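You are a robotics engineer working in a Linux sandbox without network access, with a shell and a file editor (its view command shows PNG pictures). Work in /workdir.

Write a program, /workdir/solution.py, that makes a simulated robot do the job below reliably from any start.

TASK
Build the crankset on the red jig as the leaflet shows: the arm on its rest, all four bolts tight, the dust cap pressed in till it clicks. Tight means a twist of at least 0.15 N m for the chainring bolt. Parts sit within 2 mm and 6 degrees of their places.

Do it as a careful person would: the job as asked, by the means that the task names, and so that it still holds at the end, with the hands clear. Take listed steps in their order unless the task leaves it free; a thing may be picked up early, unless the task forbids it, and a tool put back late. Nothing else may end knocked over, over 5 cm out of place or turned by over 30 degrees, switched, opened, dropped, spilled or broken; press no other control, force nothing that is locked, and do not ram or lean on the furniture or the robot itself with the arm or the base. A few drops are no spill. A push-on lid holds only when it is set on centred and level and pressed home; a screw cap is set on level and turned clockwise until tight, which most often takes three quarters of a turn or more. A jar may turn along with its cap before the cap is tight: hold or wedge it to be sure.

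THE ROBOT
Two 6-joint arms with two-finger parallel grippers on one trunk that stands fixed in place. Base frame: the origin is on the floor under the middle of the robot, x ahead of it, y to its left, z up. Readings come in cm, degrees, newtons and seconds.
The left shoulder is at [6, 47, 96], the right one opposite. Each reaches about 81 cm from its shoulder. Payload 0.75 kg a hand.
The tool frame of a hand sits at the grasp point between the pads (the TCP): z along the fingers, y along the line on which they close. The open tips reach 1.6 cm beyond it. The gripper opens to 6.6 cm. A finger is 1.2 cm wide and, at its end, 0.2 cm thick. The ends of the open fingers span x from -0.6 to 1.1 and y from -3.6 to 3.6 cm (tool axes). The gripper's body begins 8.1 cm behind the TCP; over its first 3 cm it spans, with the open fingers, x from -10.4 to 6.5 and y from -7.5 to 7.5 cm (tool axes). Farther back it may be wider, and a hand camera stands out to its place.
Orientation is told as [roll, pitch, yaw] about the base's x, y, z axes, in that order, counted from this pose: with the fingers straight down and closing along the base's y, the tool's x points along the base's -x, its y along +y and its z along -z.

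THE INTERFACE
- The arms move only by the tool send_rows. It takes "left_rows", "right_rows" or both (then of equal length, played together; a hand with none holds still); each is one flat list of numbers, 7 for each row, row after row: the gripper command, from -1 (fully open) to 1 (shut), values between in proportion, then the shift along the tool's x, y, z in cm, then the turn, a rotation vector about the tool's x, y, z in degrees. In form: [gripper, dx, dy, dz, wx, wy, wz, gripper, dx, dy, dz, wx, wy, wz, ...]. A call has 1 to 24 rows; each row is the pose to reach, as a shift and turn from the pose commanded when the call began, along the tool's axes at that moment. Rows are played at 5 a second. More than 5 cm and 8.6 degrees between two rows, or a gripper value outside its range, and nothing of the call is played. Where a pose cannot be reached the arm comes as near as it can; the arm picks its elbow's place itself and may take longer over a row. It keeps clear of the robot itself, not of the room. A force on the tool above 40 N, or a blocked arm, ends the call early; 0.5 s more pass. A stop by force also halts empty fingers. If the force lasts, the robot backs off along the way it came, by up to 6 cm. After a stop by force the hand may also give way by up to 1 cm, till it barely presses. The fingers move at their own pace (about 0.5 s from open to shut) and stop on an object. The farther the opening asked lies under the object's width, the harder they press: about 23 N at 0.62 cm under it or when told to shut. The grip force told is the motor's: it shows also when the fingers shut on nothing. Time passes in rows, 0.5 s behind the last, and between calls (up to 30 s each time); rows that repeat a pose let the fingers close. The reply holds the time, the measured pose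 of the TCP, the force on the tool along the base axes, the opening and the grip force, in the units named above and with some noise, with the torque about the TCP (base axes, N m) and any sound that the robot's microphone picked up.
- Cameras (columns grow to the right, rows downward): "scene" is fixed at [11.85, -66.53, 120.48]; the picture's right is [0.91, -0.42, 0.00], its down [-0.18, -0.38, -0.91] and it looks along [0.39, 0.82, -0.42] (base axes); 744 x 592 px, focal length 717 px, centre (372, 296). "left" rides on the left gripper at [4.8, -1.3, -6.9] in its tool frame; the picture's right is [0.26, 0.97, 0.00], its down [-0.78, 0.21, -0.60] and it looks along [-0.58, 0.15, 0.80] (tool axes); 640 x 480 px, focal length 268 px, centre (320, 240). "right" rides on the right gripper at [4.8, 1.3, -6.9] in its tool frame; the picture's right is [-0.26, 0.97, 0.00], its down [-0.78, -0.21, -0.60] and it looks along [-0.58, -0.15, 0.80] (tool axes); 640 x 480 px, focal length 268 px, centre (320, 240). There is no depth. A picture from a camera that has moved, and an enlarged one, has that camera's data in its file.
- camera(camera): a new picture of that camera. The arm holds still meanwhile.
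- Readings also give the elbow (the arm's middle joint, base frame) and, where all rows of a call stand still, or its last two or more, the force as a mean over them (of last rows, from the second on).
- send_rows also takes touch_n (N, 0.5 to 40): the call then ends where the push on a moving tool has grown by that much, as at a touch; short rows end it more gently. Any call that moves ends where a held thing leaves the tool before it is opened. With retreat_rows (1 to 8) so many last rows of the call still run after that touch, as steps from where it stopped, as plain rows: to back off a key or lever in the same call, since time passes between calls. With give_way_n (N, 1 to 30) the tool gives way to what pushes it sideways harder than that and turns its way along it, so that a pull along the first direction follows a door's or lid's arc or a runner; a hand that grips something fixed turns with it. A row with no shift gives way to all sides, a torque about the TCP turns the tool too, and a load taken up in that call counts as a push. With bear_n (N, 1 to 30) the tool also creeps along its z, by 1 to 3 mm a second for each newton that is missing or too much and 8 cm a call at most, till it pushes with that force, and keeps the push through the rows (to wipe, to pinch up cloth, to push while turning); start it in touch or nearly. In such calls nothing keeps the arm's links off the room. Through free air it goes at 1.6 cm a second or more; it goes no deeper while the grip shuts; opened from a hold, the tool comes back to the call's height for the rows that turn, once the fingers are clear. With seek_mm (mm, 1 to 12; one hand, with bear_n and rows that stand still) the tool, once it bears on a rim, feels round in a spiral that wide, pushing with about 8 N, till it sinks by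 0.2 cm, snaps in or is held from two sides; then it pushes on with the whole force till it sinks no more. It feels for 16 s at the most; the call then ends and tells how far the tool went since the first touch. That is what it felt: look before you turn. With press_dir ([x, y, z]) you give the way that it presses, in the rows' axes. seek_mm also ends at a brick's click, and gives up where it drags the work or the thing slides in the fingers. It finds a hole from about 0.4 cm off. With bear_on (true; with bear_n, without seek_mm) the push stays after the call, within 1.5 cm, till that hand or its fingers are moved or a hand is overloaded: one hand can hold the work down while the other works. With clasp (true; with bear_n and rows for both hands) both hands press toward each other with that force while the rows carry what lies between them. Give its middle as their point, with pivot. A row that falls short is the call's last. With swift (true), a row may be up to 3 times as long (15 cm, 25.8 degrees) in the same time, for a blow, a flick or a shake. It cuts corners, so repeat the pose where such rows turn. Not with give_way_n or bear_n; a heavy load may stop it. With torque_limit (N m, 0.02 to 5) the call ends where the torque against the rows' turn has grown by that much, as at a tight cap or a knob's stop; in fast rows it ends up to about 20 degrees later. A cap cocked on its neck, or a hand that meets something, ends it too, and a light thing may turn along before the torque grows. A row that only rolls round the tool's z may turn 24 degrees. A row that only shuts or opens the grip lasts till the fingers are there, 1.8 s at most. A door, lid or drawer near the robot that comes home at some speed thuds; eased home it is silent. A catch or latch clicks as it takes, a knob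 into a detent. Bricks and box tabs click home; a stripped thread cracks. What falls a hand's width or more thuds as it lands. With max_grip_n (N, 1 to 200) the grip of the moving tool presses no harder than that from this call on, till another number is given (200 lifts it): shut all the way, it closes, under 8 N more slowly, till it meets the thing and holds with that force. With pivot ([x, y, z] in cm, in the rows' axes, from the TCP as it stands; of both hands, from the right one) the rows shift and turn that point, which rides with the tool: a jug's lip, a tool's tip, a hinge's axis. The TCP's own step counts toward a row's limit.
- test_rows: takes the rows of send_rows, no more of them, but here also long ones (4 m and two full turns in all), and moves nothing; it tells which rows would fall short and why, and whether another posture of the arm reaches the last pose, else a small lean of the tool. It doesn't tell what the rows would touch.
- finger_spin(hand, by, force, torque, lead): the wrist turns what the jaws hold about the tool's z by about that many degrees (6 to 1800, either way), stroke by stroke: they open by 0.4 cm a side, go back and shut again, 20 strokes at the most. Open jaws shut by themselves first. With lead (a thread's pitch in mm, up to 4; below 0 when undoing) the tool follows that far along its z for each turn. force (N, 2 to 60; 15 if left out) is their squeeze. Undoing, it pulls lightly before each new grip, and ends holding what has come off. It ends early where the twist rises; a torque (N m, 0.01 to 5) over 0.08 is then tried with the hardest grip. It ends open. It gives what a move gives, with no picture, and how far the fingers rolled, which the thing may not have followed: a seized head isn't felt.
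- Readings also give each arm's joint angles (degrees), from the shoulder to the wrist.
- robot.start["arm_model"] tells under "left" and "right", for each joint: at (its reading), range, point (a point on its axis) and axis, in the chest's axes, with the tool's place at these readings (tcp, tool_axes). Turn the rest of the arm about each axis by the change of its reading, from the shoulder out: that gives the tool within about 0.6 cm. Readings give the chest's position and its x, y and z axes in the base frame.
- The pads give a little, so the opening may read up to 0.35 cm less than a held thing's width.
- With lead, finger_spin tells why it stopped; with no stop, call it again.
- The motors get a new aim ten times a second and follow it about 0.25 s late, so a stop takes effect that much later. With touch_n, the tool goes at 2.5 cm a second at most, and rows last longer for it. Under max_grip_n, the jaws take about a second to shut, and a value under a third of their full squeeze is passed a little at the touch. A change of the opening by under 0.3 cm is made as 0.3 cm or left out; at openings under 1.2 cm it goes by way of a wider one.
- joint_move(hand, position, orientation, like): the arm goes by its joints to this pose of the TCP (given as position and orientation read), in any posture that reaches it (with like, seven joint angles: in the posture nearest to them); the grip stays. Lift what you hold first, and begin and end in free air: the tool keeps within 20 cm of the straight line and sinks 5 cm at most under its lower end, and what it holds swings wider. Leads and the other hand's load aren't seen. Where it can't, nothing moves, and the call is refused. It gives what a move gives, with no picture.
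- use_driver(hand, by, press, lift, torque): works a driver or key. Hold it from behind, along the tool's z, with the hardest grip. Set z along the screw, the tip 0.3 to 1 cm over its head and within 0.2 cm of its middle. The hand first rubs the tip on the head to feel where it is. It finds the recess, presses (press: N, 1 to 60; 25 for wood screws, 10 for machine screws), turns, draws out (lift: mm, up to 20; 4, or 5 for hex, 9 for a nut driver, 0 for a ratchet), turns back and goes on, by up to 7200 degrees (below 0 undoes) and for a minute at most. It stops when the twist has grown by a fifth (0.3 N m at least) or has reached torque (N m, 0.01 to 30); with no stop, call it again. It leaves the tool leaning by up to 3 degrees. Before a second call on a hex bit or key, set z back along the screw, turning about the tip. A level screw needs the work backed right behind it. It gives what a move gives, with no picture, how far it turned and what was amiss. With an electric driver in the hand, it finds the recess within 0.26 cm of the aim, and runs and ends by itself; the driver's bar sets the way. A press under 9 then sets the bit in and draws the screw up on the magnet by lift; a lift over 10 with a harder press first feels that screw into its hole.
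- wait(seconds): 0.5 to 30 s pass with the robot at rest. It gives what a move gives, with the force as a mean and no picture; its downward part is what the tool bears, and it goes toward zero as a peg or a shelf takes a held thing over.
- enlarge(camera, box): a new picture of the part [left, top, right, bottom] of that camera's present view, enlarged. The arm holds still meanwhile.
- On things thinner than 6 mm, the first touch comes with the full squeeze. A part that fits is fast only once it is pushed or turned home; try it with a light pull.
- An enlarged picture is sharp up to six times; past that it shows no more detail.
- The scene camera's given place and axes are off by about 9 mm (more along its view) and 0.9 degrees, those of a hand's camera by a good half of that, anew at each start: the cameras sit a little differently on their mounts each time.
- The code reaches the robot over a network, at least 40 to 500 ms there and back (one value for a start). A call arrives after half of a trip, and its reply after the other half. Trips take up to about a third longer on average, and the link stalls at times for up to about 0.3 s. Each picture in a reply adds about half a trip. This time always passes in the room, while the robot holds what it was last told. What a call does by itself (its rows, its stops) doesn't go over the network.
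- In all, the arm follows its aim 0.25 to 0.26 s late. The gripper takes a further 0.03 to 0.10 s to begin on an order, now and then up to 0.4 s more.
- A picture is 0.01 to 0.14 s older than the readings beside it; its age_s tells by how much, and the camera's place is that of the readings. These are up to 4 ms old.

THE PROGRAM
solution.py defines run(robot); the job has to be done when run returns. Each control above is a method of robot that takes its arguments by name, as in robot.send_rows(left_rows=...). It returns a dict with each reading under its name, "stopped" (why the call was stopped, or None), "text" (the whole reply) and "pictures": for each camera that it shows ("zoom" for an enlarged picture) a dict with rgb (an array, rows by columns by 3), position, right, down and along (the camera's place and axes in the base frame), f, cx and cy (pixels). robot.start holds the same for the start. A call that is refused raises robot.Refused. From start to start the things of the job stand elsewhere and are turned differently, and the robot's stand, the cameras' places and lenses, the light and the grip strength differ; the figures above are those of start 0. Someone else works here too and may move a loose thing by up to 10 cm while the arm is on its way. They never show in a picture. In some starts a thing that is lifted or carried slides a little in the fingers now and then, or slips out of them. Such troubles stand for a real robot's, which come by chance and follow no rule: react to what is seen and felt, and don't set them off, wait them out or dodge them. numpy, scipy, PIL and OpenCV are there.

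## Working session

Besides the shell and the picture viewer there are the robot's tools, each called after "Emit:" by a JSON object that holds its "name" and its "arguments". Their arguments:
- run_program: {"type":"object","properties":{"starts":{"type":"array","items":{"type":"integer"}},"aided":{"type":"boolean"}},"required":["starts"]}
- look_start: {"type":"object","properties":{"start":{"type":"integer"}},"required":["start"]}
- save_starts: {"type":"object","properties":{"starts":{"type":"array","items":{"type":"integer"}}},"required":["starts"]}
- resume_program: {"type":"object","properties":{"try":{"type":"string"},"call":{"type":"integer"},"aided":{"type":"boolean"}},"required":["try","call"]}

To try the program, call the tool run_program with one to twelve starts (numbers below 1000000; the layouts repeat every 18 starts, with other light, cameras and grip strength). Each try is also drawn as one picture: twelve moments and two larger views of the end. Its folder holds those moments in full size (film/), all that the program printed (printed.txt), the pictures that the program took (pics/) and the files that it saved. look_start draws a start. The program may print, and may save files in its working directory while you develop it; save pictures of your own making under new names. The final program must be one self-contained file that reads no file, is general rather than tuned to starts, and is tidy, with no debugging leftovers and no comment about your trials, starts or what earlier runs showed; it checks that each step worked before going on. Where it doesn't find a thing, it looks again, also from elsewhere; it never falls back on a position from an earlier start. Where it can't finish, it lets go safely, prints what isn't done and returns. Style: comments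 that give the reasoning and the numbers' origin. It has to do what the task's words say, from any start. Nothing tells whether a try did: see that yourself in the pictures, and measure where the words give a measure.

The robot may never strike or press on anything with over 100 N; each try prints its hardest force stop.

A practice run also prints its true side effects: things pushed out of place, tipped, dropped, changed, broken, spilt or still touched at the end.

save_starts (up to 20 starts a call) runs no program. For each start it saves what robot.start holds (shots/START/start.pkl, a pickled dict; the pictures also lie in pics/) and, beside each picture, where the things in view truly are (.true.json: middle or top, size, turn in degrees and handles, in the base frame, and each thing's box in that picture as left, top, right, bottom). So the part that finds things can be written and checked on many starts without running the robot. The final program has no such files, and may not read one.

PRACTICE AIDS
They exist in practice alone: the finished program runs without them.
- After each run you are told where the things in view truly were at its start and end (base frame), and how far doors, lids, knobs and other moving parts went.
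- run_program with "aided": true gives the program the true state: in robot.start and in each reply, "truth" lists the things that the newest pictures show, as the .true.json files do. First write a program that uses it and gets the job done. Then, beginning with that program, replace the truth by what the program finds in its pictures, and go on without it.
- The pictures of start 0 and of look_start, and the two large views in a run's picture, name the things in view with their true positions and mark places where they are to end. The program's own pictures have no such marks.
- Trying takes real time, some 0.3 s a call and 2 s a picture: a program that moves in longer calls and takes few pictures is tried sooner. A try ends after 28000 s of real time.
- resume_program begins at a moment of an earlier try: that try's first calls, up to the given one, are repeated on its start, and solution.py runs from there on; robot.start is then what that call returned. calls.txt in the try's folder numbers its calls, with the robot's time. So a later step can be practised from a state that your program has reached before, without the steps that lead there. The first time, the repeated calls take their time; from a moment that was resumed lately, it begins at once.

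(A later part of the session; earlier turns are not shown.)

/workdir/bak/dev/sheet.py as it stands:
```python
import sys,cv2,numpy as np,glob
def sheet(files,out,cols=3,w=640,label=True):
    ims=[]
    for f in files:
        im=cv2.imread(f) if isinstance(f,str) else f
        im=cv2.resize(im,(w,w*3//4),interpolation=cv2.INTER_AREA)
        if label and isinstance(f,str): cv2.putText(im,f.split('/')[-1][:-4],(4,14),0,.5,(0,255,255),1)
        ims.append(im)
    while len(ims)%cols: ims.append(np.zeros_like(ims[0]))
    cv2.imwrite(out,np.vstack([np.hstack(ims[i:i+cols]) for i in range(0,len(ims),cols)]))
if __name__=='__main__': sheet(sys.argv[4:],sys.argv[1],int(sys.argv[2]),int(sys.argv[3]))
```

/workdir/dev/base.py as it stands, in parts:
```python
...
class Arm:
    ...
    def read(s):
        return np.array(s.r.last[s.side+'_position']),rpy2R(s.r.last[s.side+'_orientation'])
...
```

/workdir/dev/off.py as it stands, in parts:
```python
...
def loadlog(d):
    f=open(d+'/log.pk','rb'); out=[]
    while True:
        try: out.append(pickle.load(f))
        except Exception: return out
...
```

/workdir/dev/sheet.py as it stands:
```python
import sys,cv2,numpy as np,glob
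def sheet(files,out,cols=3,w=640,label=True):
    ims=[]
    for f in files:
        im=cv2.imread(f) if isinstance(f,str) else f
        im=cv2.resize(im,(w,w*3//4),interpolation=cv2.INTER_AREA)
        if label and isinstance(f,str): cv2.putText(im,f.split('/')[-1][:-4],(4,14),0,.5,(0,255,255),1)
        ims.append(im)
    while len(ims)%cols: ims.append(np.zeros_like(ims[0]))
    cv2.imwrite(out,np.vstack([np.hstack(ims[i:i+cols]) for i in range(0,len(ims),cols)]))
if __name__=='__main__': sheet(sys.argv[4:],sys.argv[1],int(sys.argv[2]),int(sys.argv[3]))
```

```bash
cd /workdir; sed -n 127,253p runs/035_start2/dbg.txt | cut -c1-170; ls runs/035_start2/v0{17,18,19,2,30,31,32,33}*.jpg | xargs -n1 basename | tr '\n' ' '
```

```text
[172 291 8m] == 9 spacer 1
[172 291 8m]   way 5.155 right (array([39., -3., 74.]), np.float64(0.0))
[173 297 8m]   plan right 0.505 lean 15
[175 301 8m]   sight spacer 0.979 [ 0.2  -0.04  0.13  0.01  0.01  0.  ]
[175 301 8m]   plan right 0.463 lean 10
[177 304 8m]      tap [1.29 0.09 4.61] -0.014
[178 306 8m]      tap [-0.37 -0.32 -1.49] -0.025
[179 307 8m]      tap [-1.53 -0.05 -2.56] -0.028
[180 309 8m]      tap [-1.12  0.13 -0.26] -0.02
[181 310 8m]   gripped [-0.09 -0.06 -0.03 -0.02] width 1.5 33.2
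[184 313 8m]   load 0.964 [ 0.05 -0.   -0.03 -3.03  0.18  0.  ]
[185 315 8m]   down -0.114 0.072 [-0.4, -0.4, -1.1]
[188 322 9m]   plan left 0.973 lean 20
[190 326 9m]   sight spacer 0.958 [-0.27  0.34  0.04  0.01  0.02 -0.  ]
[190 326 9m]   plan left 0.973 lean 20
[192 329 9m]      tap [-0.08  0.55  0.82] 0.113
[193 331 9m]      tap [0.58 0.6  0.72] 0.113
[194 332 9m]      tap [-0.79 -0.58 -1.39] -0.16
[195 334 9m]      tap [-0.12 -0.39 -0.28] -0.159
[196 335 9m]   gripped [-0.04 -0.01 -0.03 -0.16] width 1.39 32.9
[199 340 9m]   load 0.959 [ 0.02 -0.01  0.04  0.03  0.45 -0.  ]
[199 340 9m]   mark 0.579 [-0.07 -0.02  0.07 -0.01  0.01 -0.  ] tilt 0.591
[200 342 9m]      tap [-1.13  0.27  2.35] -0.033
[201 343 9m]   seat 1.026 1.08
[204 346 9m]   sight spacer 0.802 [-0.14 -0.04  0.18  0.01 -0.   -0.  ]
[204 346 9m] == 10 spacer 2
[204 346 9m]   way 4.516 right (array([39., -1., 74.]), np.float64(0.0))
[205 352 10m]   plan right 0.239 lean 10
[207 356 10m]   sight spacer 0.979 [ 0.24 -0.06  0.14  0.03  0.02 -0.  ]
[207 356 10m]   plan right 0.239 lean 10
[209 359 10m]      tap [ 1.26 -0.12  2.15] 0.099
[210 361 10m]      tap [ 0.43 -0.3   0.39] 0.095
[211 362 10m]   gripped [0.05 0.   0.04 0.1 ] width 1.46 33.2
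[214 366 10m]   load 0.91 [ 0.02 -0.    0.01  0.02  1.5   0.  ]
[215 368 10m]   down 0.069 0.186 [0.6, 0.9, -1.2]
[218 374 10m]   plan left 0.599 lean 15
[220 378 10m]   sight spacer 0.938 [-0.24  0.33  0.01 -0.    0.01  0.  ]
[220 378 10m]   plan left 0.599 lean 15
[222 382 10m]      tap [ 0.02 -1.33  0.46] -0.098
[223 383 10m]   gripped [-0.11 -0.08  0.05 -0.1 ] width 1.46 33.0
[226 388 10m]   load 0.962 [-0.   -0.02 -0.08  0.85  0.46  0.  ]
[226 388 10m]   mark 0.632 [-0.05  0.08  0.09  0.03 -0.01  0.  ] tilt 1.009
[228 390 10m]      tap [ 1.36 -0.01  6.02] 0.259
[229 392 10m]   seat 0.933 1.08
[232 394 11m]   sight spacer 0.823 [-0.06 -0.02  0.2   0.01 -0.    0.  ]
[232 394 11m] == 11 spacer 3
[232 394 11m]   way 4.491 right (array([39., -1., 74.]), np.float64(0.0))
[233 401 11m]   plan right 0.341 lean 10
[235 404 11m]   sight spacer 0.979 [ 0.21 -0.1   0.11  0.01  0.03 -0.  ]
[235 404 11m]   plan right 0.347 lean 10
[237 408 11m]      tap [0.95 0.53 2.37] -0.116
[238 409 11m]      tap [-1.29  0.54 -0.76] -0.167
[239 411 11m]      tap [ 0.75 -0.47  1.07] 0.238
[240 412 11m]      tap [ 0.5  -0.44  0.55] 0.237
[241 413 11m]   gripped [ 0.07 -0.01  0.05  0.24] width 1.46 32.6
[244 417 11m]   load 0.938 [-0.02 -0.02 -0.07 -6.03 -0.29  0.  ]
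[245 419 11m]   down -0.09 0.117 [-3.8, -4.6, -0.1]
[248 426 11m]   plan left 0.491 lean 10
[250 430 11m]   sight spacer 0.99 [ 0.    0.46  0.06  0.    0.01 -0.  ]
[250 430 11m]   plan left 0.492 lean 10
[252 434 11m]      tap [ 1.04 -0.59  1.29] -0.367
[253 435 11m]      tap [0.14 0.02 0.38] 0.168
[254 436 11m]   gripped [ 0.01 -0.01  0.04  0.17] width 1.43 33.0
[257 441 12m]   load 0.921 [ 0.06 -0.01  0.03 -0.08  0.28  0.  ]
[257 441 12m]   mark 0.487 [ 0.01 -0.07 -0.   -0.03  0.01  0.  ] tilt 0.29
[258 442 12m]      tap [1.14 0.06 5.25] -0.014
[259 444 12m]   seat 0.936 1.08
[262 446 12m]   sight spacer 0.833 [-0.05 -0.02  0.2  -0.    0.    0.  ]
[262 446 12m] == 12 spacer 4
[262 446 12m]   way 4.448 right (array([39., -1., 74.]), np.float64(0.0))
[263 453 12m]   plan right 0.299 lean 10
[265 456 12m]   sight spacer 0.969 [ 0.28 -0.08  0.14  0.01  0.02  0.  ]
[265 456 12m]   plan right 0.267 lean 10
[267 459 12m]      tap [ 1.2  -0.26  1.98] 0.103
[268 461 12m]      tap [0.23 0.19 0.22] -0.186
[269 462 12m]   gripped [ 0.01  0.03  0.02 -0.19] width 1.43 33.0
[272 466 13m]   load 0.936 [ 0.01 -0.   -0.02 -3.15 -1.09 -0.  ]
[273 469 13m]   down 0.044 0.207 [-1.8, -1.0, -2.7]
[276 475 13m]   plan left 0.476 lean 10
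[278 480 13m]   sight spacer 0.948 [-0.12  0.38  0.06  0.    0.03 -0.  ]
[278 480 13m]   plan left 0.461 lean 10
[280 483 13m]      tap [-0.44 -0.76  1.29] -0.08
[281 484 13m]      tap [0.62 0.51 0.57] -0.122
[282 485 13m]   gripped [ 0.08 -0.02  0.06 -0.12] width 1.43 33.1
[285 490 13m]   load 0.921 [-0.   -0.01  0.03 -0.15  0.34  0.  ]
[285 490 13m]   mark 0.632 [ 0.06  0.04  0.05  0.01 -0.07  0.  ] tilt 0.606
[286 491 13m]      tap [0.72 0.29 5.9 ] -0.015
[287 493 13m]   seat 0.971 1.08
[290 495 13m]   sight spacer 0.458 [ 0.16  0.16 -0.03 -0.01  0.    0.  ]
[290 495 13m] == 13 large chainring
[290 495 13m]   way 0.083 left False
[290 495 13m]   plan left 0.083 lean 0
[292 499 14m]   sight large chainring 0.788 [-0.    0.06 -0.05 -0.3   0.51 -0.02]
[292 499 14m]   plan left 0.083 lean 0
[294 502 14m]      tap [ 1.16 -0.08  1.29] 0.011
[295 503 14m]      tap [-1.22 -0.66 -0.27] -0.089
[296 504 14m]   gripped [-0.08 -0.11 -0.03 -0.09] width 1.39 33.0
[299 509 14m]   load 0.844 [ 0.02 -0.02  0.04  0.09 -0.6  -0.35]
[299 509 14m]   mark 0.235 [ 0.14  0.04 -0.01 -0.02  0.03 -0.23] tilt 0.716
[300 511 14m]      tap [-1.41  0.32 -0.74] 0.269
[301 512 14m]      tap [ 1.04 -0.55  2.45] -0.229
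[302 513 14m]   seat 0.697 0.68
[305 516 14m]   sight large chainring 0.706 [-0.05 -0.02  0.06 -0.11  0.18  0.09]
[305 516 14m] == 14 crank
[305 516 15m]   way 17.688 right (array([40.78, 19.43, 74.  ]), np.float64(-100.0))
[306 532 15m]   plan right 11.487 lean 50
[308 537 15m]   sight crank 0.527 [-0.12 -0.01  0.08  0.04  0.5   0.03]
[308 537 15m]   plan right 11.804 lean 50
[310 540 15m]      tap [0.55 0.38 3.37] 0.003
[311 542 15m]      tap [ 0.72 -0.23  0.25] -0.22
[312 543 15m]   gripped [ 0.07  0.01  0.02 -0.22] width 3.23 32.2
[315 548 15m]   load 0.58 [-0.04 -0.03 -0.1  -0.24  0.51 -1.2 ]
[315 548 15m]   load 0.699 [ 0.02 -0.03 -0.09 -0.03 -0.46 -0.62]
[316 551 15m]   down -0.003 0.163 [4.8, 5.4, -3.4]
[319 559 15m]   plan left 2.034 lean 10
[321 562 15m]   sight crank 0.665 [-0.08  0.25  0.15 -0.06  4.3  -0.41]
[321 562 15m]   plan left 1.957 lean 10
[323 565 15m]      tap [ 2.22 -0.3   2.51] 0.199
[324 567 15m]      tap [-2.35 -0.06 -0.97] -0.004
[325 568 15m]      tap [-0.52  0.01 -0.48] -0.061
[326 570 15m]   gripped [-0.04  0.04 -0.05 -0.06] width 3.2 32.8
[329 574 16m]   load 0.685 [ 0.02  0.01 -0.08  0.52  0.22 -0.07]
[329 574 16m]   mark 0.318 [-0.03 -0.09 -0.06  0.    0.01 -0.13] tilt 0.802
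[331 577 16m]      tap [-0.75 -0.96 -0.49] -0.218
[332 579 16m]      tap [-0.73 -0.07  3.72] 0.317
[333 580 16m]   seat 0.383 0.38
[336 583 16m]   sight crank 0.613 [-0.05 -0.05 -0.07 -0.4  -0.36 -0.46]
v0172_sight.jpg v0175_sight.jpg v0184_load.jpg v0190_sight.jpg v0199_load.jpg v0199_mark.jpg v0204_sight.jpg v0207_sight.jpg v0214_load.jpg v0220_sight.jpg v0226_load.jpg v0226_mark.jpg v0232_sight.jpg v0235_sight.jpg v0244_load.jpg v0250_sight.jpg v0257_load.jpg v0257_mark.jpg v0262_sight.jpg v0265_sight.jpg v0272_load.jpg v0278_sight.jpg v0285_load.jpg v0285_mark.jpg v0290_sight.jpg v0292_sight.jpg v0299_load.jpg v0299_mark.jpg v0305_sight.jpg v0308_sight.jpg v0315_load.jpg v0321_sight.jpg v0329_load.jpg v0329_mark.jpg v0336_sight.jpg v0338_sight.jpg 
```

```bash
cd /workdir; d=runs/035_start2; rm -f /tmp/a.png; python3 dev/sheet.py /tmp/a.png 3 520 $d/v0262_sight.jpg $d/v0285_mark.jpg $d/v0290_sight.jpg $d/v0299_mark.jpg $d/v0305_sight.jpg $d/v0336_sight.jpg; cat src/h_survey.py
```

```text
# ---------------------------------------------------------------------------------------------
# Finding the jig, the boards and the parts.
# ---------------------------------------------------------------------------------------------

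# Views for calibration, in the slab's frame: (point, distance, swing, lean).  They turn each
# wrist joint well both ways.
JIG_SIGHTS = (((5, 0, 1), 16, 0, 8), ((1, 0, 4), 7, 45, 0), ((1, 0, 4), 7, -45, 0),
              ((0, 0, 4), 6, 0, 25))
BOARD_SIGHTS = (((0, 0, 2), 22, -25, 10), ((-9, -3, 2), 12, 20, 0), ((6, -5, 2), 14, -45, 0),
                ((-4, -4, 2), 13, -20, 28))
TABLE_GRID = np.stack(np.meshgrid(np.arange(15.0, 85), np.arange(-65.0, 75), TABLE), -1)[:, :, 0]
LEVEL_HAND = reach_to(np.array([48.0, -50.0, TABLE + 30]), -4, 85)  # room to turn the wrist up
GOOD_SHARE = 0.5  # a part in plain view shows 0.7 to 0.95 of its edges, anything else under 0.4


def specks(view, blocks):
    """Pixels of small things on the table or the boards, the most striking first.

    On a top view of the picture, a small thing has edges in all directions, unlike a board's rim
    or a shadow; the weaker direction is its score.  What the blocks hide is left out.
    """
    hidden = finger_cover(view)
    for points in map(corners_of, blocks):
        if apply(inv(view.camera), points)[:, 2].min() > 1:
            outline = cv2.convexHull(view.pixels(points).clip(-9999, 9999).astype(np.int32))
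            cv2.fillConvexPoly(hidden, outline, 1)
    eye, line = view.camera[:3, 3], np.arange(-36, 36, 0.15)
    grid = np.stack(np.meshgrid(line + eye[0], line + eye[1], TABLE + 1), -1)[:, :, 0]
    u = view.pixels(grid)
    clear = 1 - cv2.dilate(hidden, np.ones((5, 5), np.uint8)).astype(np.float32)
    seen = ((sample(clear, u, cv2.BORDER_CONSTANT) > 0.99) & ((grid - eye) @ view.camera[:3, 2] > 3)
            & (norm(grid - eye, axis=-1) < 1.8 * (eye[2] - TABLE))).astype(np.float32)
    top = sample(view.image, u)
    top /= cv2.GaussianBlur(top.mean(2) + 0.05, (0, 0), 10)[..., None]
    gx, gy = (cv2.Sobel(top, -1, *k, scale=1 / 8) * cv2.erode(seen, None)[..., None]
              for k in ((1, 0), (0, 1)))
    xx, xy, yy = (cv2.GaussianBlur(a.sum(2), (0, 0), 3.5) for a in (gx * gx, gx * gy, gy * gy))
    score = np.sqrt(np.maximum((xx + yy) / 2 - np.hypot((xx - yy) / 2, xy), 0))
    score += 0.2 * cv2.GaussianBlur(sample(is_orange(view).astype(np.float32), u) * seen, (0, 0), 6)
    peaks = (score == cv2.dilate(score, np.ones((15, 15), np.uint8))) & (seen > 0) & (score > 0.04)
    return u[peaks][np.argsort(-score[peaks])]


def on_a_top(view, point):
    """Whether table, wood or jig show round a point.  Joints in the floor can pass for a part."""
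    tops = (is_green(view) > 0) | (woodness(view) > 0) | (redness(view) > 0)
    around = view.pixels(point + polar(1.7, np.arange(0, 360, 10)))
    return sample(tops.astype(np.float32), around).mean() > 0.55


def match(view, kind, guess, radius):
    """The best fit of a part that lies about level within `radius` of a guess, turned any way."""
    if kind.small:
        yaws, spread = np.arange(0, kind.period, 20), [0.08, 0.08, 0.07, 0.1, 0.1 + kind.tilts[-1] / 3, 8]
    else:
        yaws, spread = np.arange(0, kind.period, 4), [0.2, 0.2, 0.2, 0.5, 1.5, 2]
    spread[5] *= 0.001 if kind.round else 1
    level, keep = flat(*guess[:3, 3], yaw_of(guess)), 5 if kind.period == 360 else 3
    fits = [find(view, kind.shape, pose @ turn(1, tilt), spread) for tilt in kind.tilts
            for pose in scan(view, about(kind.shape, turn(1, -tilt)), level, radius, yaws, keep)]
    if kind is not kind.upright:
        for found in fits:
            found.share = shaded_share(view, kind.shape, found.pose)
    return max(fits, key=lambda found: found.share)


class Part:
    def __init__(self, kind, pose):
        self.kind, self.pose, self.lost, self.fitted = kind, pose, False, False


class Finder:
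    """The two arms, and what is known of the room."""

    def __init__(self, robot):
        self.robot = robot
        self.left, self.right = self.arms = Arm(robot, "left"), Arm(robot, "right")
        self.slabs, self.fixtures, self.furniture, self.parts = TABLE_BLOCK, NO_BLOCKS, {}, []
        self.bare = np.zeros(TABLE_GRID.shape[:2], np.uint8)
        self.overlooked = []  # parts that a plan takes to be out of the way

    def furnish(self, name, pose, blocks):
        """Enter the jig or a board, or move it."""
        self.furniture[name] = placed(pose, blocks)
        self.slabs = np.vstack([TABLE_BLOCK] + [group[:1] for group in self.furniture.values()])
        self.fixtures = np.vstack([group[1:] for group in self.furniture.values()])

    def things(self, without=None):
        """The blocks of all that stands on the slabs, but for parts in hand and one more."""
        skip = (without, self.left.load, self.right.load, *self.overlooked)
        return np.vstack([self.fixtures] + [placed(p.pose, p.kind.blocks) for p in self.parts
                                            if p not in skip and not p.lost])

    def room(self, without=None):
        return np.vstack([self.slabs, ROBOT_BLOCKS, self.things(without)])

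    def ground(self, point):
        return max(slab[7] for slab in self.slabs if within(slab, point)[0] or slab[7] == TABLE)

    def park(self, arm):
        """Fold an arm away before its own shoulder, out of the other's reach."""
        home = reach_to(np.array([29.0, 1.06 * arm.shoulder[1], TABLE + 22]), 0, 0)
        if arm.bend < 0:
            arm.go(raised(arm.tool, 5), LEVEL_HAND)
            arm.bend = 1
            arm.anchor(home)
        if norm(arm.tool[:3, 3] - home[:3, 3]) > 3:
            arm.travel(self.room(), home)

    def use(self, arm):
        self.park(self.right if arm is self.left else self.left)

    def look_from(self, arm, point, distance, swing=0.0):
        """The camera sees a wide band across the point that the fingers aim at, 14 cm deep."""
        self.use(arm)
        arm.opening = 6.6
        arm.travel(self.room(), arm.viewpoint(self.room(), point, distance, swing))
        return arm.look()

    def learn_arm(self, arm, colour, shape, corners, top, blocks, sights):
        """Calibrate an arm on a slab; gives the slab's pose."""
        view = arm.view_from(self.robot.start["pictures"][arm.side])
        arm.lens = view.f, view.centre
        fingers = seat_camera(view)
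        balance_colours(view)
        for station in (None, (38, 0.3), (38, 0.7), (38, 0.0), (48, 0.4)):
            arm.set_offsets(np.zeros(6))
            if station:
                view = self.look_from(arm, (station[0], station[1] * arm.shoulder[1], TABLE), 28)
            pose, fits = slab_guess(view, colour, corners, top), []
            if pose is None:
                continue
            for sight, loose in zip((None,) + sights, [(4, 2.5), (1.5, 1)] + [(0.5, 0.4)] * 3):
                if sight:
                    room = np.vstack([self.room(), placed(pose, blocks)])
                    arm.travel(room, arm.viewpoint(room, apply(pose, sight[0]), *sight[1:]))
                    view = arm.look()
                fits.append(find_slab(view, colour, shape, corners, top, pose, *loose))
                if fits[-1].share < 0.15:
                    break
                pose, misses = calibrate(arm, fingers, fits, pose)
            else:
                dbg(arm.side, arm.offsets, pose[:3, 3], round(yaw_of(pose), 1), np.array(misses), np.array([f.share for f in fits]))  # DEV
                if np.median(misses) < 1.0:  # pixels
                    arm.set_level(TABLE - pose[2, 3])
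                    return flat(*pose[:2, 3], TABLE, yaw_of(pose))
        raise Mishap(f"the {arm.side} hand's camera finds no board to go by")

    def sight(self, arm, part, radius):
        """Fit a part that is within `radius` of where it is thought to be."""
        kind, guess = part.kind, part.pose
        if kind.small:
            view = arm.zoom(ball(apply(guess, kind.middle), kind.size + radius))
            found = match(view, kind, guess, radius)
        else:
            view = arm.look()
            found = find(view, kind.shape, guess, (radius / 2, radius / 2, 0.15, 0.5, 1.5, 3 * radius),
                         count=900)
        show("sight", view, (kind.shape, found.pose))  # DEV
        dbg("  sight", kind.name, found.share, to_steps(inv(guess) @ found.pose))  # DEV
        return found

    def map_table(self, view):
        green = sample(is_green(view) & (1 - finger_cover(view)), view.pixels(TABLE_GRID),
                       cv2.BORDER_CONSTANT)
        self.bare |= green & (norm(TABLE_GRID - view.camera[:3, 3], axis=-1) < 50)

    def small_parts(self, view, kinds, zone):
        """Enlarge the specks in a zone, any at its middle first; yields new parts of these kinds."""
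        pixels = specks(view, self.things())
        pixels = pixels[within(zone, view.on_level(pixels, TABLE + 1))][:7]
        for pixel in sorted(pixels, key=lambda p: norm(view.on_level(p, TABLE + 1)[:2] - zone[:2]) > 3):
            # The speck may lie on any slab that its ray meets.
            places = [(*view.on_level(pixel, z + 0.6)[:2], z) for z in np.unique(self.slabs[:, 7])]
            places = [p for p in places if abs(self.ground(p) - p[2]) < 0.01] or places
            if clearance(self.things(), np.array([(0, 0, 0.6, 0)]), shift(*places[0])) < 0.3:
                continue
            zoom = view.arm.zoom(np.vstack([ball(p + 0.6 * UP, 2.3) for p in places]))
            found, form = max(((match(zoom, form, shift(*p), 1.0), form) for p in places
                               for kind in kinds for form in kind.forms), key=lambda x: x[0].share)
            show("speck", zoom, (form.shape, found.pose))  # DEV
            dbg("  speck", form.name, form is form.upright, found.share, found.seen, found.pose[:3, 3])  # DEV
            if found.share > GOOD_SHARE and found.seen > 40 and on_a_top(zoom, found.pose[:3, 3]):
                x, y, z = found.pose[:3, 3]
                level = min(places, key=lambda p: abs(p[2] - z))[2]
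                yield Part(form, flat(x, y, level, yaw_of(found.pose)))

    def large_part(self, view, kind, guess, radius):
        """A ring or the crank near a guess: on its stand, or else on a board or the table."""
        for z in (guess[2, 3], TABLE + BOARD_TOP, TABLE):
            found = match(view, kind, raised(guess, z - guess[2, 3]), radius)
            show("large", view, (kind.shape, found.pose))  # DEV
            dbg("  large", kind.name, found.share, found.seen, found.pose[:3, 3], yaw_of(found.pose))  # DEV
            if found.share > GOOD_SHARE and found.seen > 100:
                return Part(kind, found.pose)
        return None

    def search(self, part, radius=13.0):
        """Look for a part from ever other sides, about where it last was."""
        kind, last = part.kind.upright, apply(part.pose, part.kind.middle) * (1, 1, 0) + TABLE * UP
        arms = sorted(self.arms, key=lambda arm: norm(last - arm.base))
        for back, swing in ((2, 0), (-7, 0), (11, 0), (2, 45), (2, -45)):
            for arm in [arm for arm in arms if norm(last - arm.base) < 80]:
                try:
                    view = self.look_from(arm, last - polar(back, arm.bearing(last) + swing), 18, swing)
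                except Unreachable:
                    continue
                self.map_table(view)
                if kind.small:
                    found = next(self.small_parts(view, [kind], pillar(*last[:2], radius, 0, 0)), None)
                else:
                    found = self.large_part(view, kind, part.pose, radius)
                if found:
                    part.kind, part.pose, part.lost = found.kind, found.pose, False
                    return
        raise Unreachable(f"the {kind.name} is nowhere to be seen")
```

View /tmp/a.png

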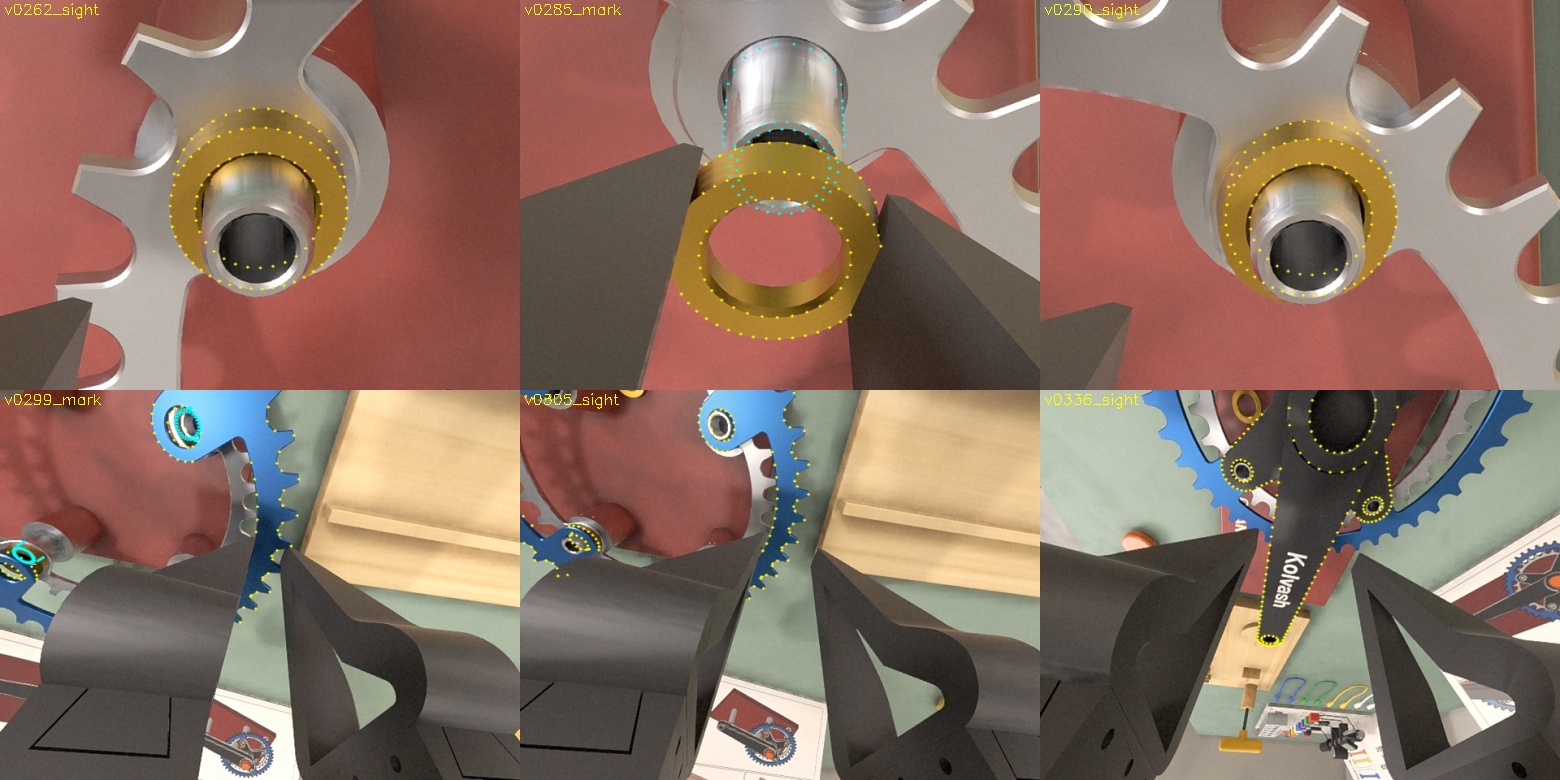

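```bash
cd /workdir; sed -n 70,140p dev/off.py; cat dev/log.py
```

```text
def plot(series,xl,yl,w=260,h=240,step=None,title='',line=False):
    im=np.full((h,w,3),255,'u1'); f=lambda x,y:(int((x-xl[0])/(xl[1]-xl[0])*w),int((yl[1]-y)/(yl[1]-yl[0])*h))
    step=step or (yl[1]-yl[0])/8
    for y in np.arange(np.ceil(yl[0]/step)*step,yl[1],step):
        cv2.line(im,f(xl[0],y),f(xl[1],y),(120,)*3 if abs(y)<1e-9 else (220,)*3); cv2.putText(im,'%g'%round(y,3),f(xl[0],y),0,.33,(0,0,0))
    cv2.line(im,f(0,yl[0]),f(0,yl[1]),(120,)*3); cv2.rectangle(im,(0,0),(w-1,h-1),(0,0,0)); cv2.putText(im,title,(40,12),0,.4,(0,0,0))
    for X,Y,c in series:
        P=[f(x,np.clip(y,*yl)) for x,y in zip(X,Y)]
        for p in P: cv2.circle(im,p,2,COL[c],-1)
        if line: cv2.polylines(im,[np.array(P)],False,COL[c])
    return im
def loadlog(d):
    f=open(d+'/log.pk','rb'); out=[]
    while True:
        try: out.append(pickle.load(f))
        except Exception: return out
class Run:
    """pictures of a run by call number, with the arms' calibration as noted by show()"""
    def __init__(s,d):
        d=d if d.startswith('/') else '/workdir/runs/'+d
        s.log=loadlog(d); s.notes=pickle.load(open(d+'/notes.pkl','rb')); s.shows=[n for n in s.notes if n[0]=='show']; s.arms={k:Model(k) for k in('left','right')}
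        for n in s.shows: a=s.arms[n[3]]; a.set_offsets(n[4]); a.mount,a.gains=n[5],n[6]; a.base=n[8] if len(n)>8 else a.base
        s.pics=[i for i,(n,k,r) in enumerate(s.log) if r['pictures']]
    def view(s,i,side=None):
        n,k,r=s.log[i]; side=side or k['camera']; p=dict(r['pictures'].get(side) or r['pictures']['zoom']); p['rgb']=cv2.imdecode(p['rgb'],1)
        a=s.arms[side]; a.width=next(x[2][side+'_width'] for x in s.log[i::-1] if side+'_width' in x[2])
        v=View(a,p); v.truth=r.get('truth'); v.call=i; return v
def dbg(*a): pass
def show(*a): pass
import json
def layout(k):
    T=json.load(open(f'/workdir/shots/{k}/pics/000_scene.true.json'))['things']
    b=np.array([t['centre'] for t in T if t['name']=='chainring bolt']); s=np.array([t['centre'] for t in T if t['name']=='chainring spacer']); c=[t for t in T if t['name']=='crank'][0]
    d=s[np.argmin(s[:,1])]-s[np.argmax(s[:,1])]; yaw=np.degrees(np.arctan2(d[1],d[0]))
    B=flat(*b.mean(0)[:2],74,yaw)@shift(12.1,5.7); return T,B
JIGS={0:(58.2,27),1:(52.8,21.5),2:(57.7,27.8),3:(53.6,22.5),4:(53,12),5:(47.1,27.6),6:(49.6,6),7:(47.3,15.5),8:(63,11.4),9:(49.6,11.7),10:(53.3,6.5),11:(48.6,16.8),12:(48.2,5),13:(49.4,17.2),14:(58.8,20.8),15:(59.2,21.8),16:(49.1,13.2),17:(57.5,21.3)}
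def overview(k):
    R=Run(f'020_start{k}'); T,_=layout(k); O=[n for n in R.shows if n[1]=='over']
    return R,T,O[0][7][0],O[-1][7][0]
S20=(20,21,22,24,26,27,28,29,30,33,34,35)
import pickle, time
np.set_printoptions(precision=2,suppress=True,linewidth=170)
def light(r):
    r=dict(r); r['pictures']={c:{**p,'rgb':cv2.imencode('.jpg',np.ascontiguousarray(p['rgb']),[cv2.IMWRITE_JPEG_QUALITY,97,cv2.IMWRITE_JPEG_SAMPLING_FACTOR,0x111111])[1]} for c,p in r.get('pictures',{}).items()}; return r
class Log:
    def __init__(s,robot):
        s.r=robot; s.f=open('log.pk','wb'); pickle.dump(('start',{},light(robot.start)),s.f); s.start=robot.start; s.Refused=robot.Refused; s.last=robot.start; s.notes=[]; s.truth=robot.start.get('truth'); s.n=0
        global ROBOT; ROBOT=s
    def __getattr__(s,n):
        f=getattr(s.r,n)
        def g(**k):
            r=f(**k); pickle.dump((n,k,light(r)),s.f); s.f.flush(); s.n+=1
            if 'left_position' in r: s.last=r
            if r.get('truth'): s.truth=r['truth']
            return r
        return g
    def things(s,name): return [t for t in s.truth or () if t['name']==name]
    def nearest(s,name,p): return min(s.things(name),key=lambda t:norm(np.array(t['centre'])-p),default=None)
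    def save(s):
        pickle.dump(s.notes,open('notes.pkl','wb'))
_D=open('dbg.txt','w')
def dbg(*a): print('[%d %.0f %.0fm]'%(ROBOT.n,ROBOT.last['time'],(time.time()-T0)/60),*[round(float(x),3) if isinstance(x,(float,np.floating)) else x for x in a],file=_D,flush=True)
def TRUTH(p):
    return [(t['yaw'],t['tilt'],t['foot_top_z'][0]) for t in (ROBOT.nearest(n,p) for n in('chainring bolt','sleeve nut','t-handle hex key')) if t and norm((np.array(t['centre'])-p)[:2])<2]
T0=time.time()
def canvas(v,gamma=.7):
    return (255*(np.ascontiguousarray(v.rgb[...,::-1])/255.)**gamma).astype('u1')
def show(name,v,*items):
    im=canvas(v)
    for (shape,pose),col in zip(items,((0,255,255),(255,255,0),(255,0,255),(0,255,0),(0,0,255))*3):
        e=v.edges_of(shape,pose)
        for a in v.pixels(apply(pose,e[:,:3])): cv2.circle(im,(int(a[0]*16),int(a[1]*16)),18,col,-1,cv2.LINE_AA,4)
    cv2.imwrite('v%04d_%s.jpg'%(ROBOT.n,name),im)
    ROBOT.notes.append(('show',name,ROBOT.n,v.arm.side,v.arm.offsets,v.arm.mount,v.arm.gains,[p for s,p in items],v.arm.base))
```

```bash
cd /workdir; cat > /tmp/t1.py <<'E'
exec(open('/workdir/dev/off.py').read())
L=loadlog('/workdir/runs/035_start2')
for i in range(255,340):
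    n,k,r=L[i]
    if r.get('truth'):
        S=[(np.round(t['centre'],2).tolist(),t.get('tilt')) for t in r['truth'] if t['name']=='chainring spacer' and t['centre'][0]>50 and t['centre'][1]>15]
        print(i,n,r.get('left_position'),r.get('heard'),S)
    elif 284<i<306 or 256<i<266: print(i,n,r.get('left_position'),r.get('left_width'),r.get('heard'),r.get('left_contact_force'))
E
python3 /tmp/t1.py | cut -c1-260
```

```text
255 send_rows [39.44, -1.01, 77.9] None [([61.7, 22.8, 78.8], 0), ([61.7, 30.1, 78.8], 0)]
256 send_rows [54.41, 22.7, 82.01] None [([61.7, 22.8, 78.8], 0), ([61.7, 30.1, 78.8], 0), ([54.4, 22.7, 80.4], 0)]
257 enlarge None None [([61.7, 22.8, 78.8], 0), ([61.7, 30.1, 78.8], 0), ([54.4, 22.7, 80.4], 0)]
258 send_rows [54.26, 22.74, 80.75] None [([61.6, 22.7, 78.8], 0), ([61.7, 30.1, 78.8], 0), ([54.2, 22.8, 79.2], 1)]
259 send_rows [54.38, 22.65, 80.34] None [([61.7, 22.7, 78.7], 0), ([61.7, 30.1, 78.7], 0), ([54.3, 22.7, 78.8], 1)]
260 send_rows [54.48, 22.76, 80.22] None [([61.6, 22.7, 79.3], 4), ([61.6, 30.0, 79.6], 4), ([54.3, 22.7, 78.8], 4)]
261 send_rows [54.43, 22.68, 83.4] None [([61.6, 22.7, 78.8], 0), ([61.7, 30.1, 78.8], 0), ([54.3, 22.7, 78.8], 0)]
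262 enlarge None None [([61.6, 22.7, 78.8], 0), ([61.7, 30.1, 78.8], 0), ([54.3, 22.7, 78.8], 0)]
263 send_rows [29.3, 49.81, 97.71] None [([61.6, 22.7, 78.8], 0), ([61.7, 30.1, 78.8], 0), ([54.3, 22.7, 78.8], 0)]
264 send_rows [29.23, 49.82, 97.7] None [([61.6, 22.7, 78.8], 0), ([61.7, 30.1, 78.8], 0), ([54.3, 22.7, 78.8], 0)]
265 enlarge None None [([61.6, 22.7, 78.8], 0), ([61.7, 30.1, 78.8], 0), ([54.3, 22.7, 78.8], 0)]
266 send_rows [29.21, 49.82, 97.68] None [([61.6, 22.7, 78.8], 0), ([61.7, 30.1, 78.8], 0), ([54.3, 22.7, 78.8], 0)]
267 send_rows [29.18, 49.85, 97.68] None [([61.6, 22.7, 78.8], 0), ([61.7, 30.1, 78.8], 0), ([54.3, 22.7, 78.8], 0)]
268 send_rows [29.16, 49.86, 97.66] None [([61.6, 22.7, 78.8], 0), ([61.7, 30.1, 78.8], 0), ([54.3, 22.7, 78.8], 0)]
269 send_rows [29.15, 49.86, 97.66] None [([61.6, 22.7, 78.8], 0), ([61.7, 30.1, 78.8], 0), ([54.3, 22.7, 78.8], 0)]
270 send_rows [29.14, 49.86, 97.66] None [([61.6, 22.7, 78.8], 0), ([61.7, 30.1, 78.8], 0), ([54.3, 22.7, 78.8], 0)]
271 send_rows [29.11, 49.87, 97.66] None [([61.6, 22.7, 78.8], 0), ([61.7, 30.1, 78.8], 0), ([54.3, 22.7, 78.8], 0)]
272 enlarge None None [([61.6, 22.7, 78.8], 0), ([61.7, 30.1, 78.8], 0), ([54.3, 22.7, 78.8], 0)]
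273 send_rows [29.09, 49.86, 97.66] None [([61.6, 22.7, 78.8], 0), ([61.7, 30.1, 78.8], 0), ([54.3, 22.7, 78.8], 0)]
274 send_rows [29.09, 49.86, 97.66] None [([61.6, 22.7, 78.8], 0), ([61.7, 30.1, 78.8], 0), ([54.3, 22.7, 78.8], 0)]
275 send_rows [29.08, 49.86, 97.67] None [([61.6, 22.7, 78.8], 0), ([61.7, 30.1, 78.8], 0), ([54.3, 22.7, 78.8], 0)]
276 send_rows [29.06, 49.87, 97.67] None [([61.6, 22.7, 78.8], 0), ([61.7, 30.1, 78.8], 0), ([54.3, 22.7, 78.8], 0)]
277 send_rows [39.07, -1.09, 78.98] None [([61.6, 22.7, 78.8], 0), ([61.7, 30.1, 78.8], 0), ([54.3, 22.7, 78.8], 0)]
278 enlarge None None [([61.6, 22.7, 78.8], 0), ([61.7, 30.1, 78.8], 0), ([54.3, 22.7, 78.8], 0)]
279 send_rows [39.32, -0.76, 75.67] None [([61.6, 22.7, 78.8], 0), ([61.7, 30.1, 78.8], 0), ([54.3, 22.7, 78.8], 0)]
280 send_rows [39.44, -0.93, 75.67] None [([61.6, 22.7, 78.8], 0), ([61.7, 30.1, 78.8], 0), ([54.3, 22.7, 78.8], 0)]
281 send_rows [39.29, -0.92, 75.74] None [([61.6, 22.7, 78.8], 0), ([61.7, 30.1, 78.8], 0), ([54.3, 22.7, 78.8], 0)]
282 send_rows [39.29, -0.93, 75.72] None [([61.6, 22.7, 78.8], 0), ([61.7, 30.1, 78.8], 0), ([54.3, 22.7, 78.8], 0)]
283 send_rows [39.42, -0.95, 77.9] None [([61.6, 22.7, 78.8], 0), ([61.7, 30.1, 78.8], 0), ([54.3, 22.7, 78.8], 0)]
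284 send_rows [54.35, 30.02, 82.08] None [([61.6, 22.7, 78.8], 0), ([61.7, 30.1, 78.8], 0), ([54.3, 22.7, 78.8], 0), ([54.4, 30.0, 80.5], 0)]
285 enlarge None None [([61.6, 22.7, 78.8], 0), ([61.7, 30.1, 78.8], 0), ([54.3, 22.7, 78.8], 0), ([54.4, 30.0, 80.4], 0)]
286 send_rows [54.21, 30.06, 80.73] None [([61.6, 22.7, 78.8], 1), ([61.7, 30.1, 78.8], 1), ([54.3, 22.7, 78.8], 1), ([54.2, 30.1, 79.1], 1)]
287 send_rows [54.34, 30.06, 80.35] None [([61.6, 22.7, 78.8], 0), ([61.7, 30.1, 78.7], 0), ([54.3, 22.7, 78.7], 0), ([54.3, 30.0, 78.8], 1)]
288 send_rows [54.31, 29.97, 80.19] None [([61.6, 23.0, 80.4], 11), ([61.7, 30.1, 79.0], 11), ([54.2, 23.4, 80.3], 11), ([54.4, 30.2, 78.9], 11)]
289 send_rows [54.47, 30.01, 83.46] None [([61.7, 22.9, 80.1], 9), ([61.7, 30.1, 78.9], 9), ([54.2, 23.3, 80.0], 9), ([54.4, 30.1, 78.9], 9)]
290 enlarge None None [([61.7, 22.9, 80.1], 9), ([61.7, 30.1, 78.9], 9), ([54.2, 23.3, 80.0], 9), ([54.4, 30.1, 78.9], 9)]
291 send_rows [50.58, 70.21, 81.88] None [([61.7, 22.9, 80.1], 9), ([61.7, 30.1, 78.9], 9), ([54.2, 23.3, 80.0], 9), ([54.4, 30.1, 78.9], 9)]
292 camera None None [([61.7, 22.9, 80.1], 9), ([61.7, 30.1, 78.9], 9), ([54.2, 23.3, 80.0], 9), ([54.4, 30.1, 78.9], 9)]
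293 send_rows [50.53, 70.15, 78.31] None [([61.7, 22.9, 80.1], 9), ([61.7, 30.1, 78.9], 9), ([54.2, 23.3, 80.0], 9), ([54.4, 30.1, 78.9], 9)]
294 send_rows [50.38, 70.14, 78.25] None [([61.7, 22.9, 80.1], 9), ([61.7, 30.1, 78.9], 9), ([54.2, 23.3, 80.0], 9), ([54.4, 30.1, 78.9], 9)]
295 send_rows [50.55, 70.29, 78.41] None [([61.7, 22.9, 80.1], 9), ([61.7, 30.1, 78.9], 9), ([54.2, 23.3, 80.0], 9), ([54.4, 30.1, 78.9], 9)]
296 send_rows [50.52, 70.26, 78.36] None [([61.7, 22.9, 80.1], 9), ([61.7, 30.1, 78.9], 9), ([54.2, 23.3, 80.0], 9), ([54.4, 30.1, 78.9], 9)]
297 send_rows [50.57, 70.16, 80.55] None [([61.7, 22.9, 80.1], 9), ([61.7, 30.1, 78.9], 9), ([54.2, 23.3, 80.0], 9), ([54.4, 30.1, 78.9], 9)]
298 send_rows [58.46, 33.91, 81.95] None [([61.7, 22.9, 80.1], 9), ([61.7, 30.1, 78.9], 9), ([54.2, 23.3, 80.0], 9), ([54.4, 30.1, 78.9], 9)]
299 camera None None [([61.7, 22.9, 80.1], 9), ([61.7, 30.1, 78.9], 9), ([54.2, 23.3, 80.0], 9), ([54.4, 30.1, 78.9], 9)]
300 send_rows [58.59, 33.7, 81.04] None [([61.7, 22.7, 78.8], 0), ([61.7, 30.1, 78.8], 0), ([54.2, 23.4, 79.5], 41), ([54.3, 30.0, 78.8], 0)]
301 send_rows [58.33, 33.84, 80.76] None [([61.7, 22.7, 78.8], 0), ([61.7, 30.1, 78.8], 0), ([53.6, 24.7, 75.6], 180), ([54.3, 30.0, 78.8], 0)]
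302 send_rows [58.37, 33.9, 80.32] None [([61.7, 22.7, 78.8], 0), ([61.7, 30.1, 78.8], 0), ([53.6, 24.7, 75.6], 180), ([54.3, 30.0, 78.8], 3)]
303 send_rows [58.33, 33.92, 80.19] None [([61.7, 22.7, 78.8], 0), ([61.7, 30.1, 78.8], 0), ([53.6, 24.7, 75.6], 180), ([54.3, 30.0, 78.8], 0)]
304 send_rows [58.46, 33.89, 83.38] None [([61.7, 22.7, 78.8], 0), ([61.6, 30.1, 78.8], 0), ([53.6, 24.7, 75.6], 180), ([54.3, 30.0, 78.8], 0)]
305 camera None None [([61.7, 22.7, 78.8], 0), ([61.6, 30.1, 78.8], 0), ([53.6, 24.7, 75.6], 180), ([54.3, 30.0, 78.8], 0)]
306 send_rows [29.17, 49.81, 97.86] None [([61.7, 22.7, 78.8], 0), ([61.6, 30.1, 78.8], 0), ([53.6, 24.7, 75.6], 180), ([54.3, 30.0, 78.8], 0)]
307 send_rows [29.08, 49.84, 97.81] None [([61.7, 22.7, 78.8], 0), ([61.6, 30.1, 78.8], 0), ([53.6, 24.7, 75.6], 180), ([54.3, 30.0, 78.8], 0)]
308 camera None None [([61.7, 22.7, 78.8], 0), ([61.6, 30.1, 78.8], 0), ([53.6, 24.7, 75.6], 180), ([54.3, 30.0, 78.8], 0)]
309 send_rows [29.06, 49.84, 97.8] None [([61.7, 22.7, 78.8], 0), ([61.6, 30.1, 78.8], 0), ([53.6, 24.7, 75.6], 180), ([54.3, 30.0, 78.8], 0)]
310 send_rows [29.05, 49.85, 97.79] None [([61.7, 22.7, 78.8], 0), ([61.6, 30.1, 78.8], 0), ([53.6, 24.7, 75.6], 180), ([54.3, 30.0, 78.8], 0)]
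311 send_rows [29.03, 49.85, 97.79] None [([61.7, 22.7, 78.8], 0), ([61.6, 30.1, 78.8], 0), ([53.6, 24.7, 75.6], 180), ([54.3, 30.0, 78.8], 0)]
312 send_rows [29.02, 49.84, 97.78] None [([61.7, 22.7, 78.8], 0), ([61.6, 30.1, 78.8], 0), ([53.6, 24.7, 75.6], 180), ([54.3, 30.0, 78.8], 0)]
313 send_rows [29.01, 49.84, 97.78] None [([61.7, 22.7, 78.8], 0), ([61.6, 30.1, 78.8], 0), ([53.6, 24.7, 75.6], 180), ([54.3, 30.0, 78.8], 0)]
314 send_rows [28.98, 49.85, 97.77] None [([61.7, 22.7, 78.8], 0), ([61.6, 30.1, 78.8], 0), ([53.6, 24.7, 75.6], 180), ([54.3, 30.0, 78.8], 0)]
315 camera None None [([61.7, 22.7, 78.8], 0), ([61.6, 30.1, 78.8], 0), ([53.6, 24.7, 75.6], 180), ([54.3, 30.0, 78.8], 0)]
316 send_rows [28.98, 49.85, 97.79] None [([61.7, 22.7, 78.8], 0), ([61.6, 30.1, 78.8], 0), ([53.6, 24.7, 75.6], 180), ([54.3, 30.0, 78.8], 0)]
317 send_rows [28.98, 49.85, 97.79] None [([61.7, 22.7, 78.8], 0), ([61.6, 30.1, 78.8], 0), ([53.6, 24.7, 75.6], 180), ([54.3, 30.0, 78.8], 0)]
318 send_rows [28.97, 49.85, 97.79] None [([61.7, 22.7, 78.8], 0), ([61.6, 30.1, 78.8], 0), ([53.6, 24.7, 75.6], 180), ([54.3, 30.0, 78.8], 0)]
319 send_rows [28.95, 49.86, 97.8] None [([61.7, 22.7, 78.8], 0), ([61.6, 30.1, 78.8], 0), ([53.6, 24.7, 75.6], 180), ([54.3, 30.0, 78.8], 0)]
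320 send_rows [39.82, 14.93, 80.13] None [([61.7, 22.7, 78.8], 0), ([61.6, 30.1, 78.8], 0), ([53.6, 24.7, 75.6], 180), ([54.3, 30.0, 78.8], 0)]
321 camera None None [([61.7, 22.7, 78.8], 0), ([61.6, 30.1, 78.8], 0), ([53.6, 24.7, 75.6], 180), ([54.3, 30.0, 78.8], 0)]
322 send_rows [39.73, 14.9, 76.32] None [([61.7, 22.7, 78.8], 0), ([61.6, 30.1, 78.8], 0), ([53.6, 24.7, 75.6], 180), ([54.3, 30.0, 78.8], 0)]
323 send_rows [39.91, 14.82, 76.43] None [([61.7, 22.7, 78.8], 0), ([61.6, 30.1, 78.8], 0), ([53.6, 24.7, 75.6], 180), ([54.3, 30.0, 78.8], 0)]
324 send_rows [40.21, 14.52, 76.78] None [([61.7, 22.7, 78.8], 0), ([61.6, 30.1, 78.8], 0), ([53.6, 24.7, 75.6], 180), ([54.3, 30.0, 78.8], 0)]
325 send_rows [40.08, 14.63, 76.73] None [([61.7, 22.7, 78.8], 0), ([61.6, 30.1, 78.8], 0), ([53.6, 24.7, 75.6], 180), ([54.3, 30.0, 78.8], 0)]
326 send_rows [40.08, 14.62, 76.72] None [([61.7, 22.7, 78.8], 0), ([61.6, 30.1, 78.8], 0), ([53.6, 24.7, 75.6], 180), ([54.3, 30.0, 78.8], 0)]
327 send_rows [39.96, 14.67, 78.55] None [([61.7, 22.7, 78.8], 0), ([61.6, 30.1, 78.8], 0), ([53.6, 24.7, 75.6], 180), ([54.3, 30.0, 78.8], 0)]
328 send_rows [55.62, 21.81, 83.07] None [([61.7, 22.7, 78.8], 0), ([61.6, 30.1, 78.8], 0), ([53.6, 24.7, 75.6], 180), ([54.3, 30.0, 78.8], 0)]
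329 camera None None [([61.7, 22.7, 78.8], 0), ([61.6, 30.1, 78.8], 0), ([53.6, 24.7, 75.6], 180), ([54.3, 30.0, 78.8], 0)]
330 send_rows [57.79, 21.98, 82.8] None [([61.7, 22.7, 78.8], 0), ([61.6, 30.1, 78.8], 0), ([53.6, 24.7, 75.6], 180), ([54.3, 30.0, 78.8], 0)]
331 send_rows [57.97, 21.84, 82.43] None [([61.7, 22.7, 78.8], 0), ([61.6, 30.1, 78.8], 0), ([53.6, 24.7, 75.6], 180), ([54.3, 30.0, 78.8], 0)]
332 send_rows [57.9, 21.76, 82.01] None [([61.6, 22.7, 78.8], 0), ([61.6, 30.1, 78.8], 0), ([53.6, 24.7, 75.6], 180), ([54.3, 30.1, 78.8], 0)]
333 send_rows [57.91, 21.76, 82.0] None [([61.6, 22.7, 78.8], 0), ([61.6, 30.1, 78.8], 0), ([53.6, 24.7, 75.6], 180), ([54.3, 30.1, 78.8], 0)]
334 send_rows [57.8, 21.79, 81.88] None [([61.6, 22.7, 78.8], 0), ([61.6, 30.1, 78.8], 0), ([53.6, 24.7, 75.6], 180), ([54.3, 30.1, 78.8], 0)]
335 send_rows [58.05, 21.69, 85.22] None [([61.6, 22.7, 78.8], 0), ([61.6, 30.1, 78.8], 0), ([53.6, 24.7, 75.6], 180), ([54.3, 30.1, 78.8], 0)]
336 camera None None [([61.6, 22.7, 78.8], 0), ([61.6, 30.1, 78.8], 0), ([53.6, 24.7, 75.6], 180), ([54.3, 30.1, 78.8], 0)]
337 send_rows [44.92, -0.61, 82.85] None [([61.6, 22.7, 78.8], 0), ([61.6, 30.1, 78.8], 0), ([53.6, 24.7, 75.6], 180), ([54.3, 30.1, 78.8], 0)]
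338 enlarge None None [([61.6, 22.7, 78.8], 0), ([61.6, 30.1, 78.8], 0), ([53.6, 24.7, 75.6], 180), ([54.3, 30.1, 78.8], 0)]
339 send_rows [44.99, -0.69, 79.32] None [([61.6, 22.7, 78.8], 0), ([61.6, 30.1, 78.8], 0), ([53.6, 24.7, 75.6], 180), ([54.3, 30.1, 78.8], 0)]
```

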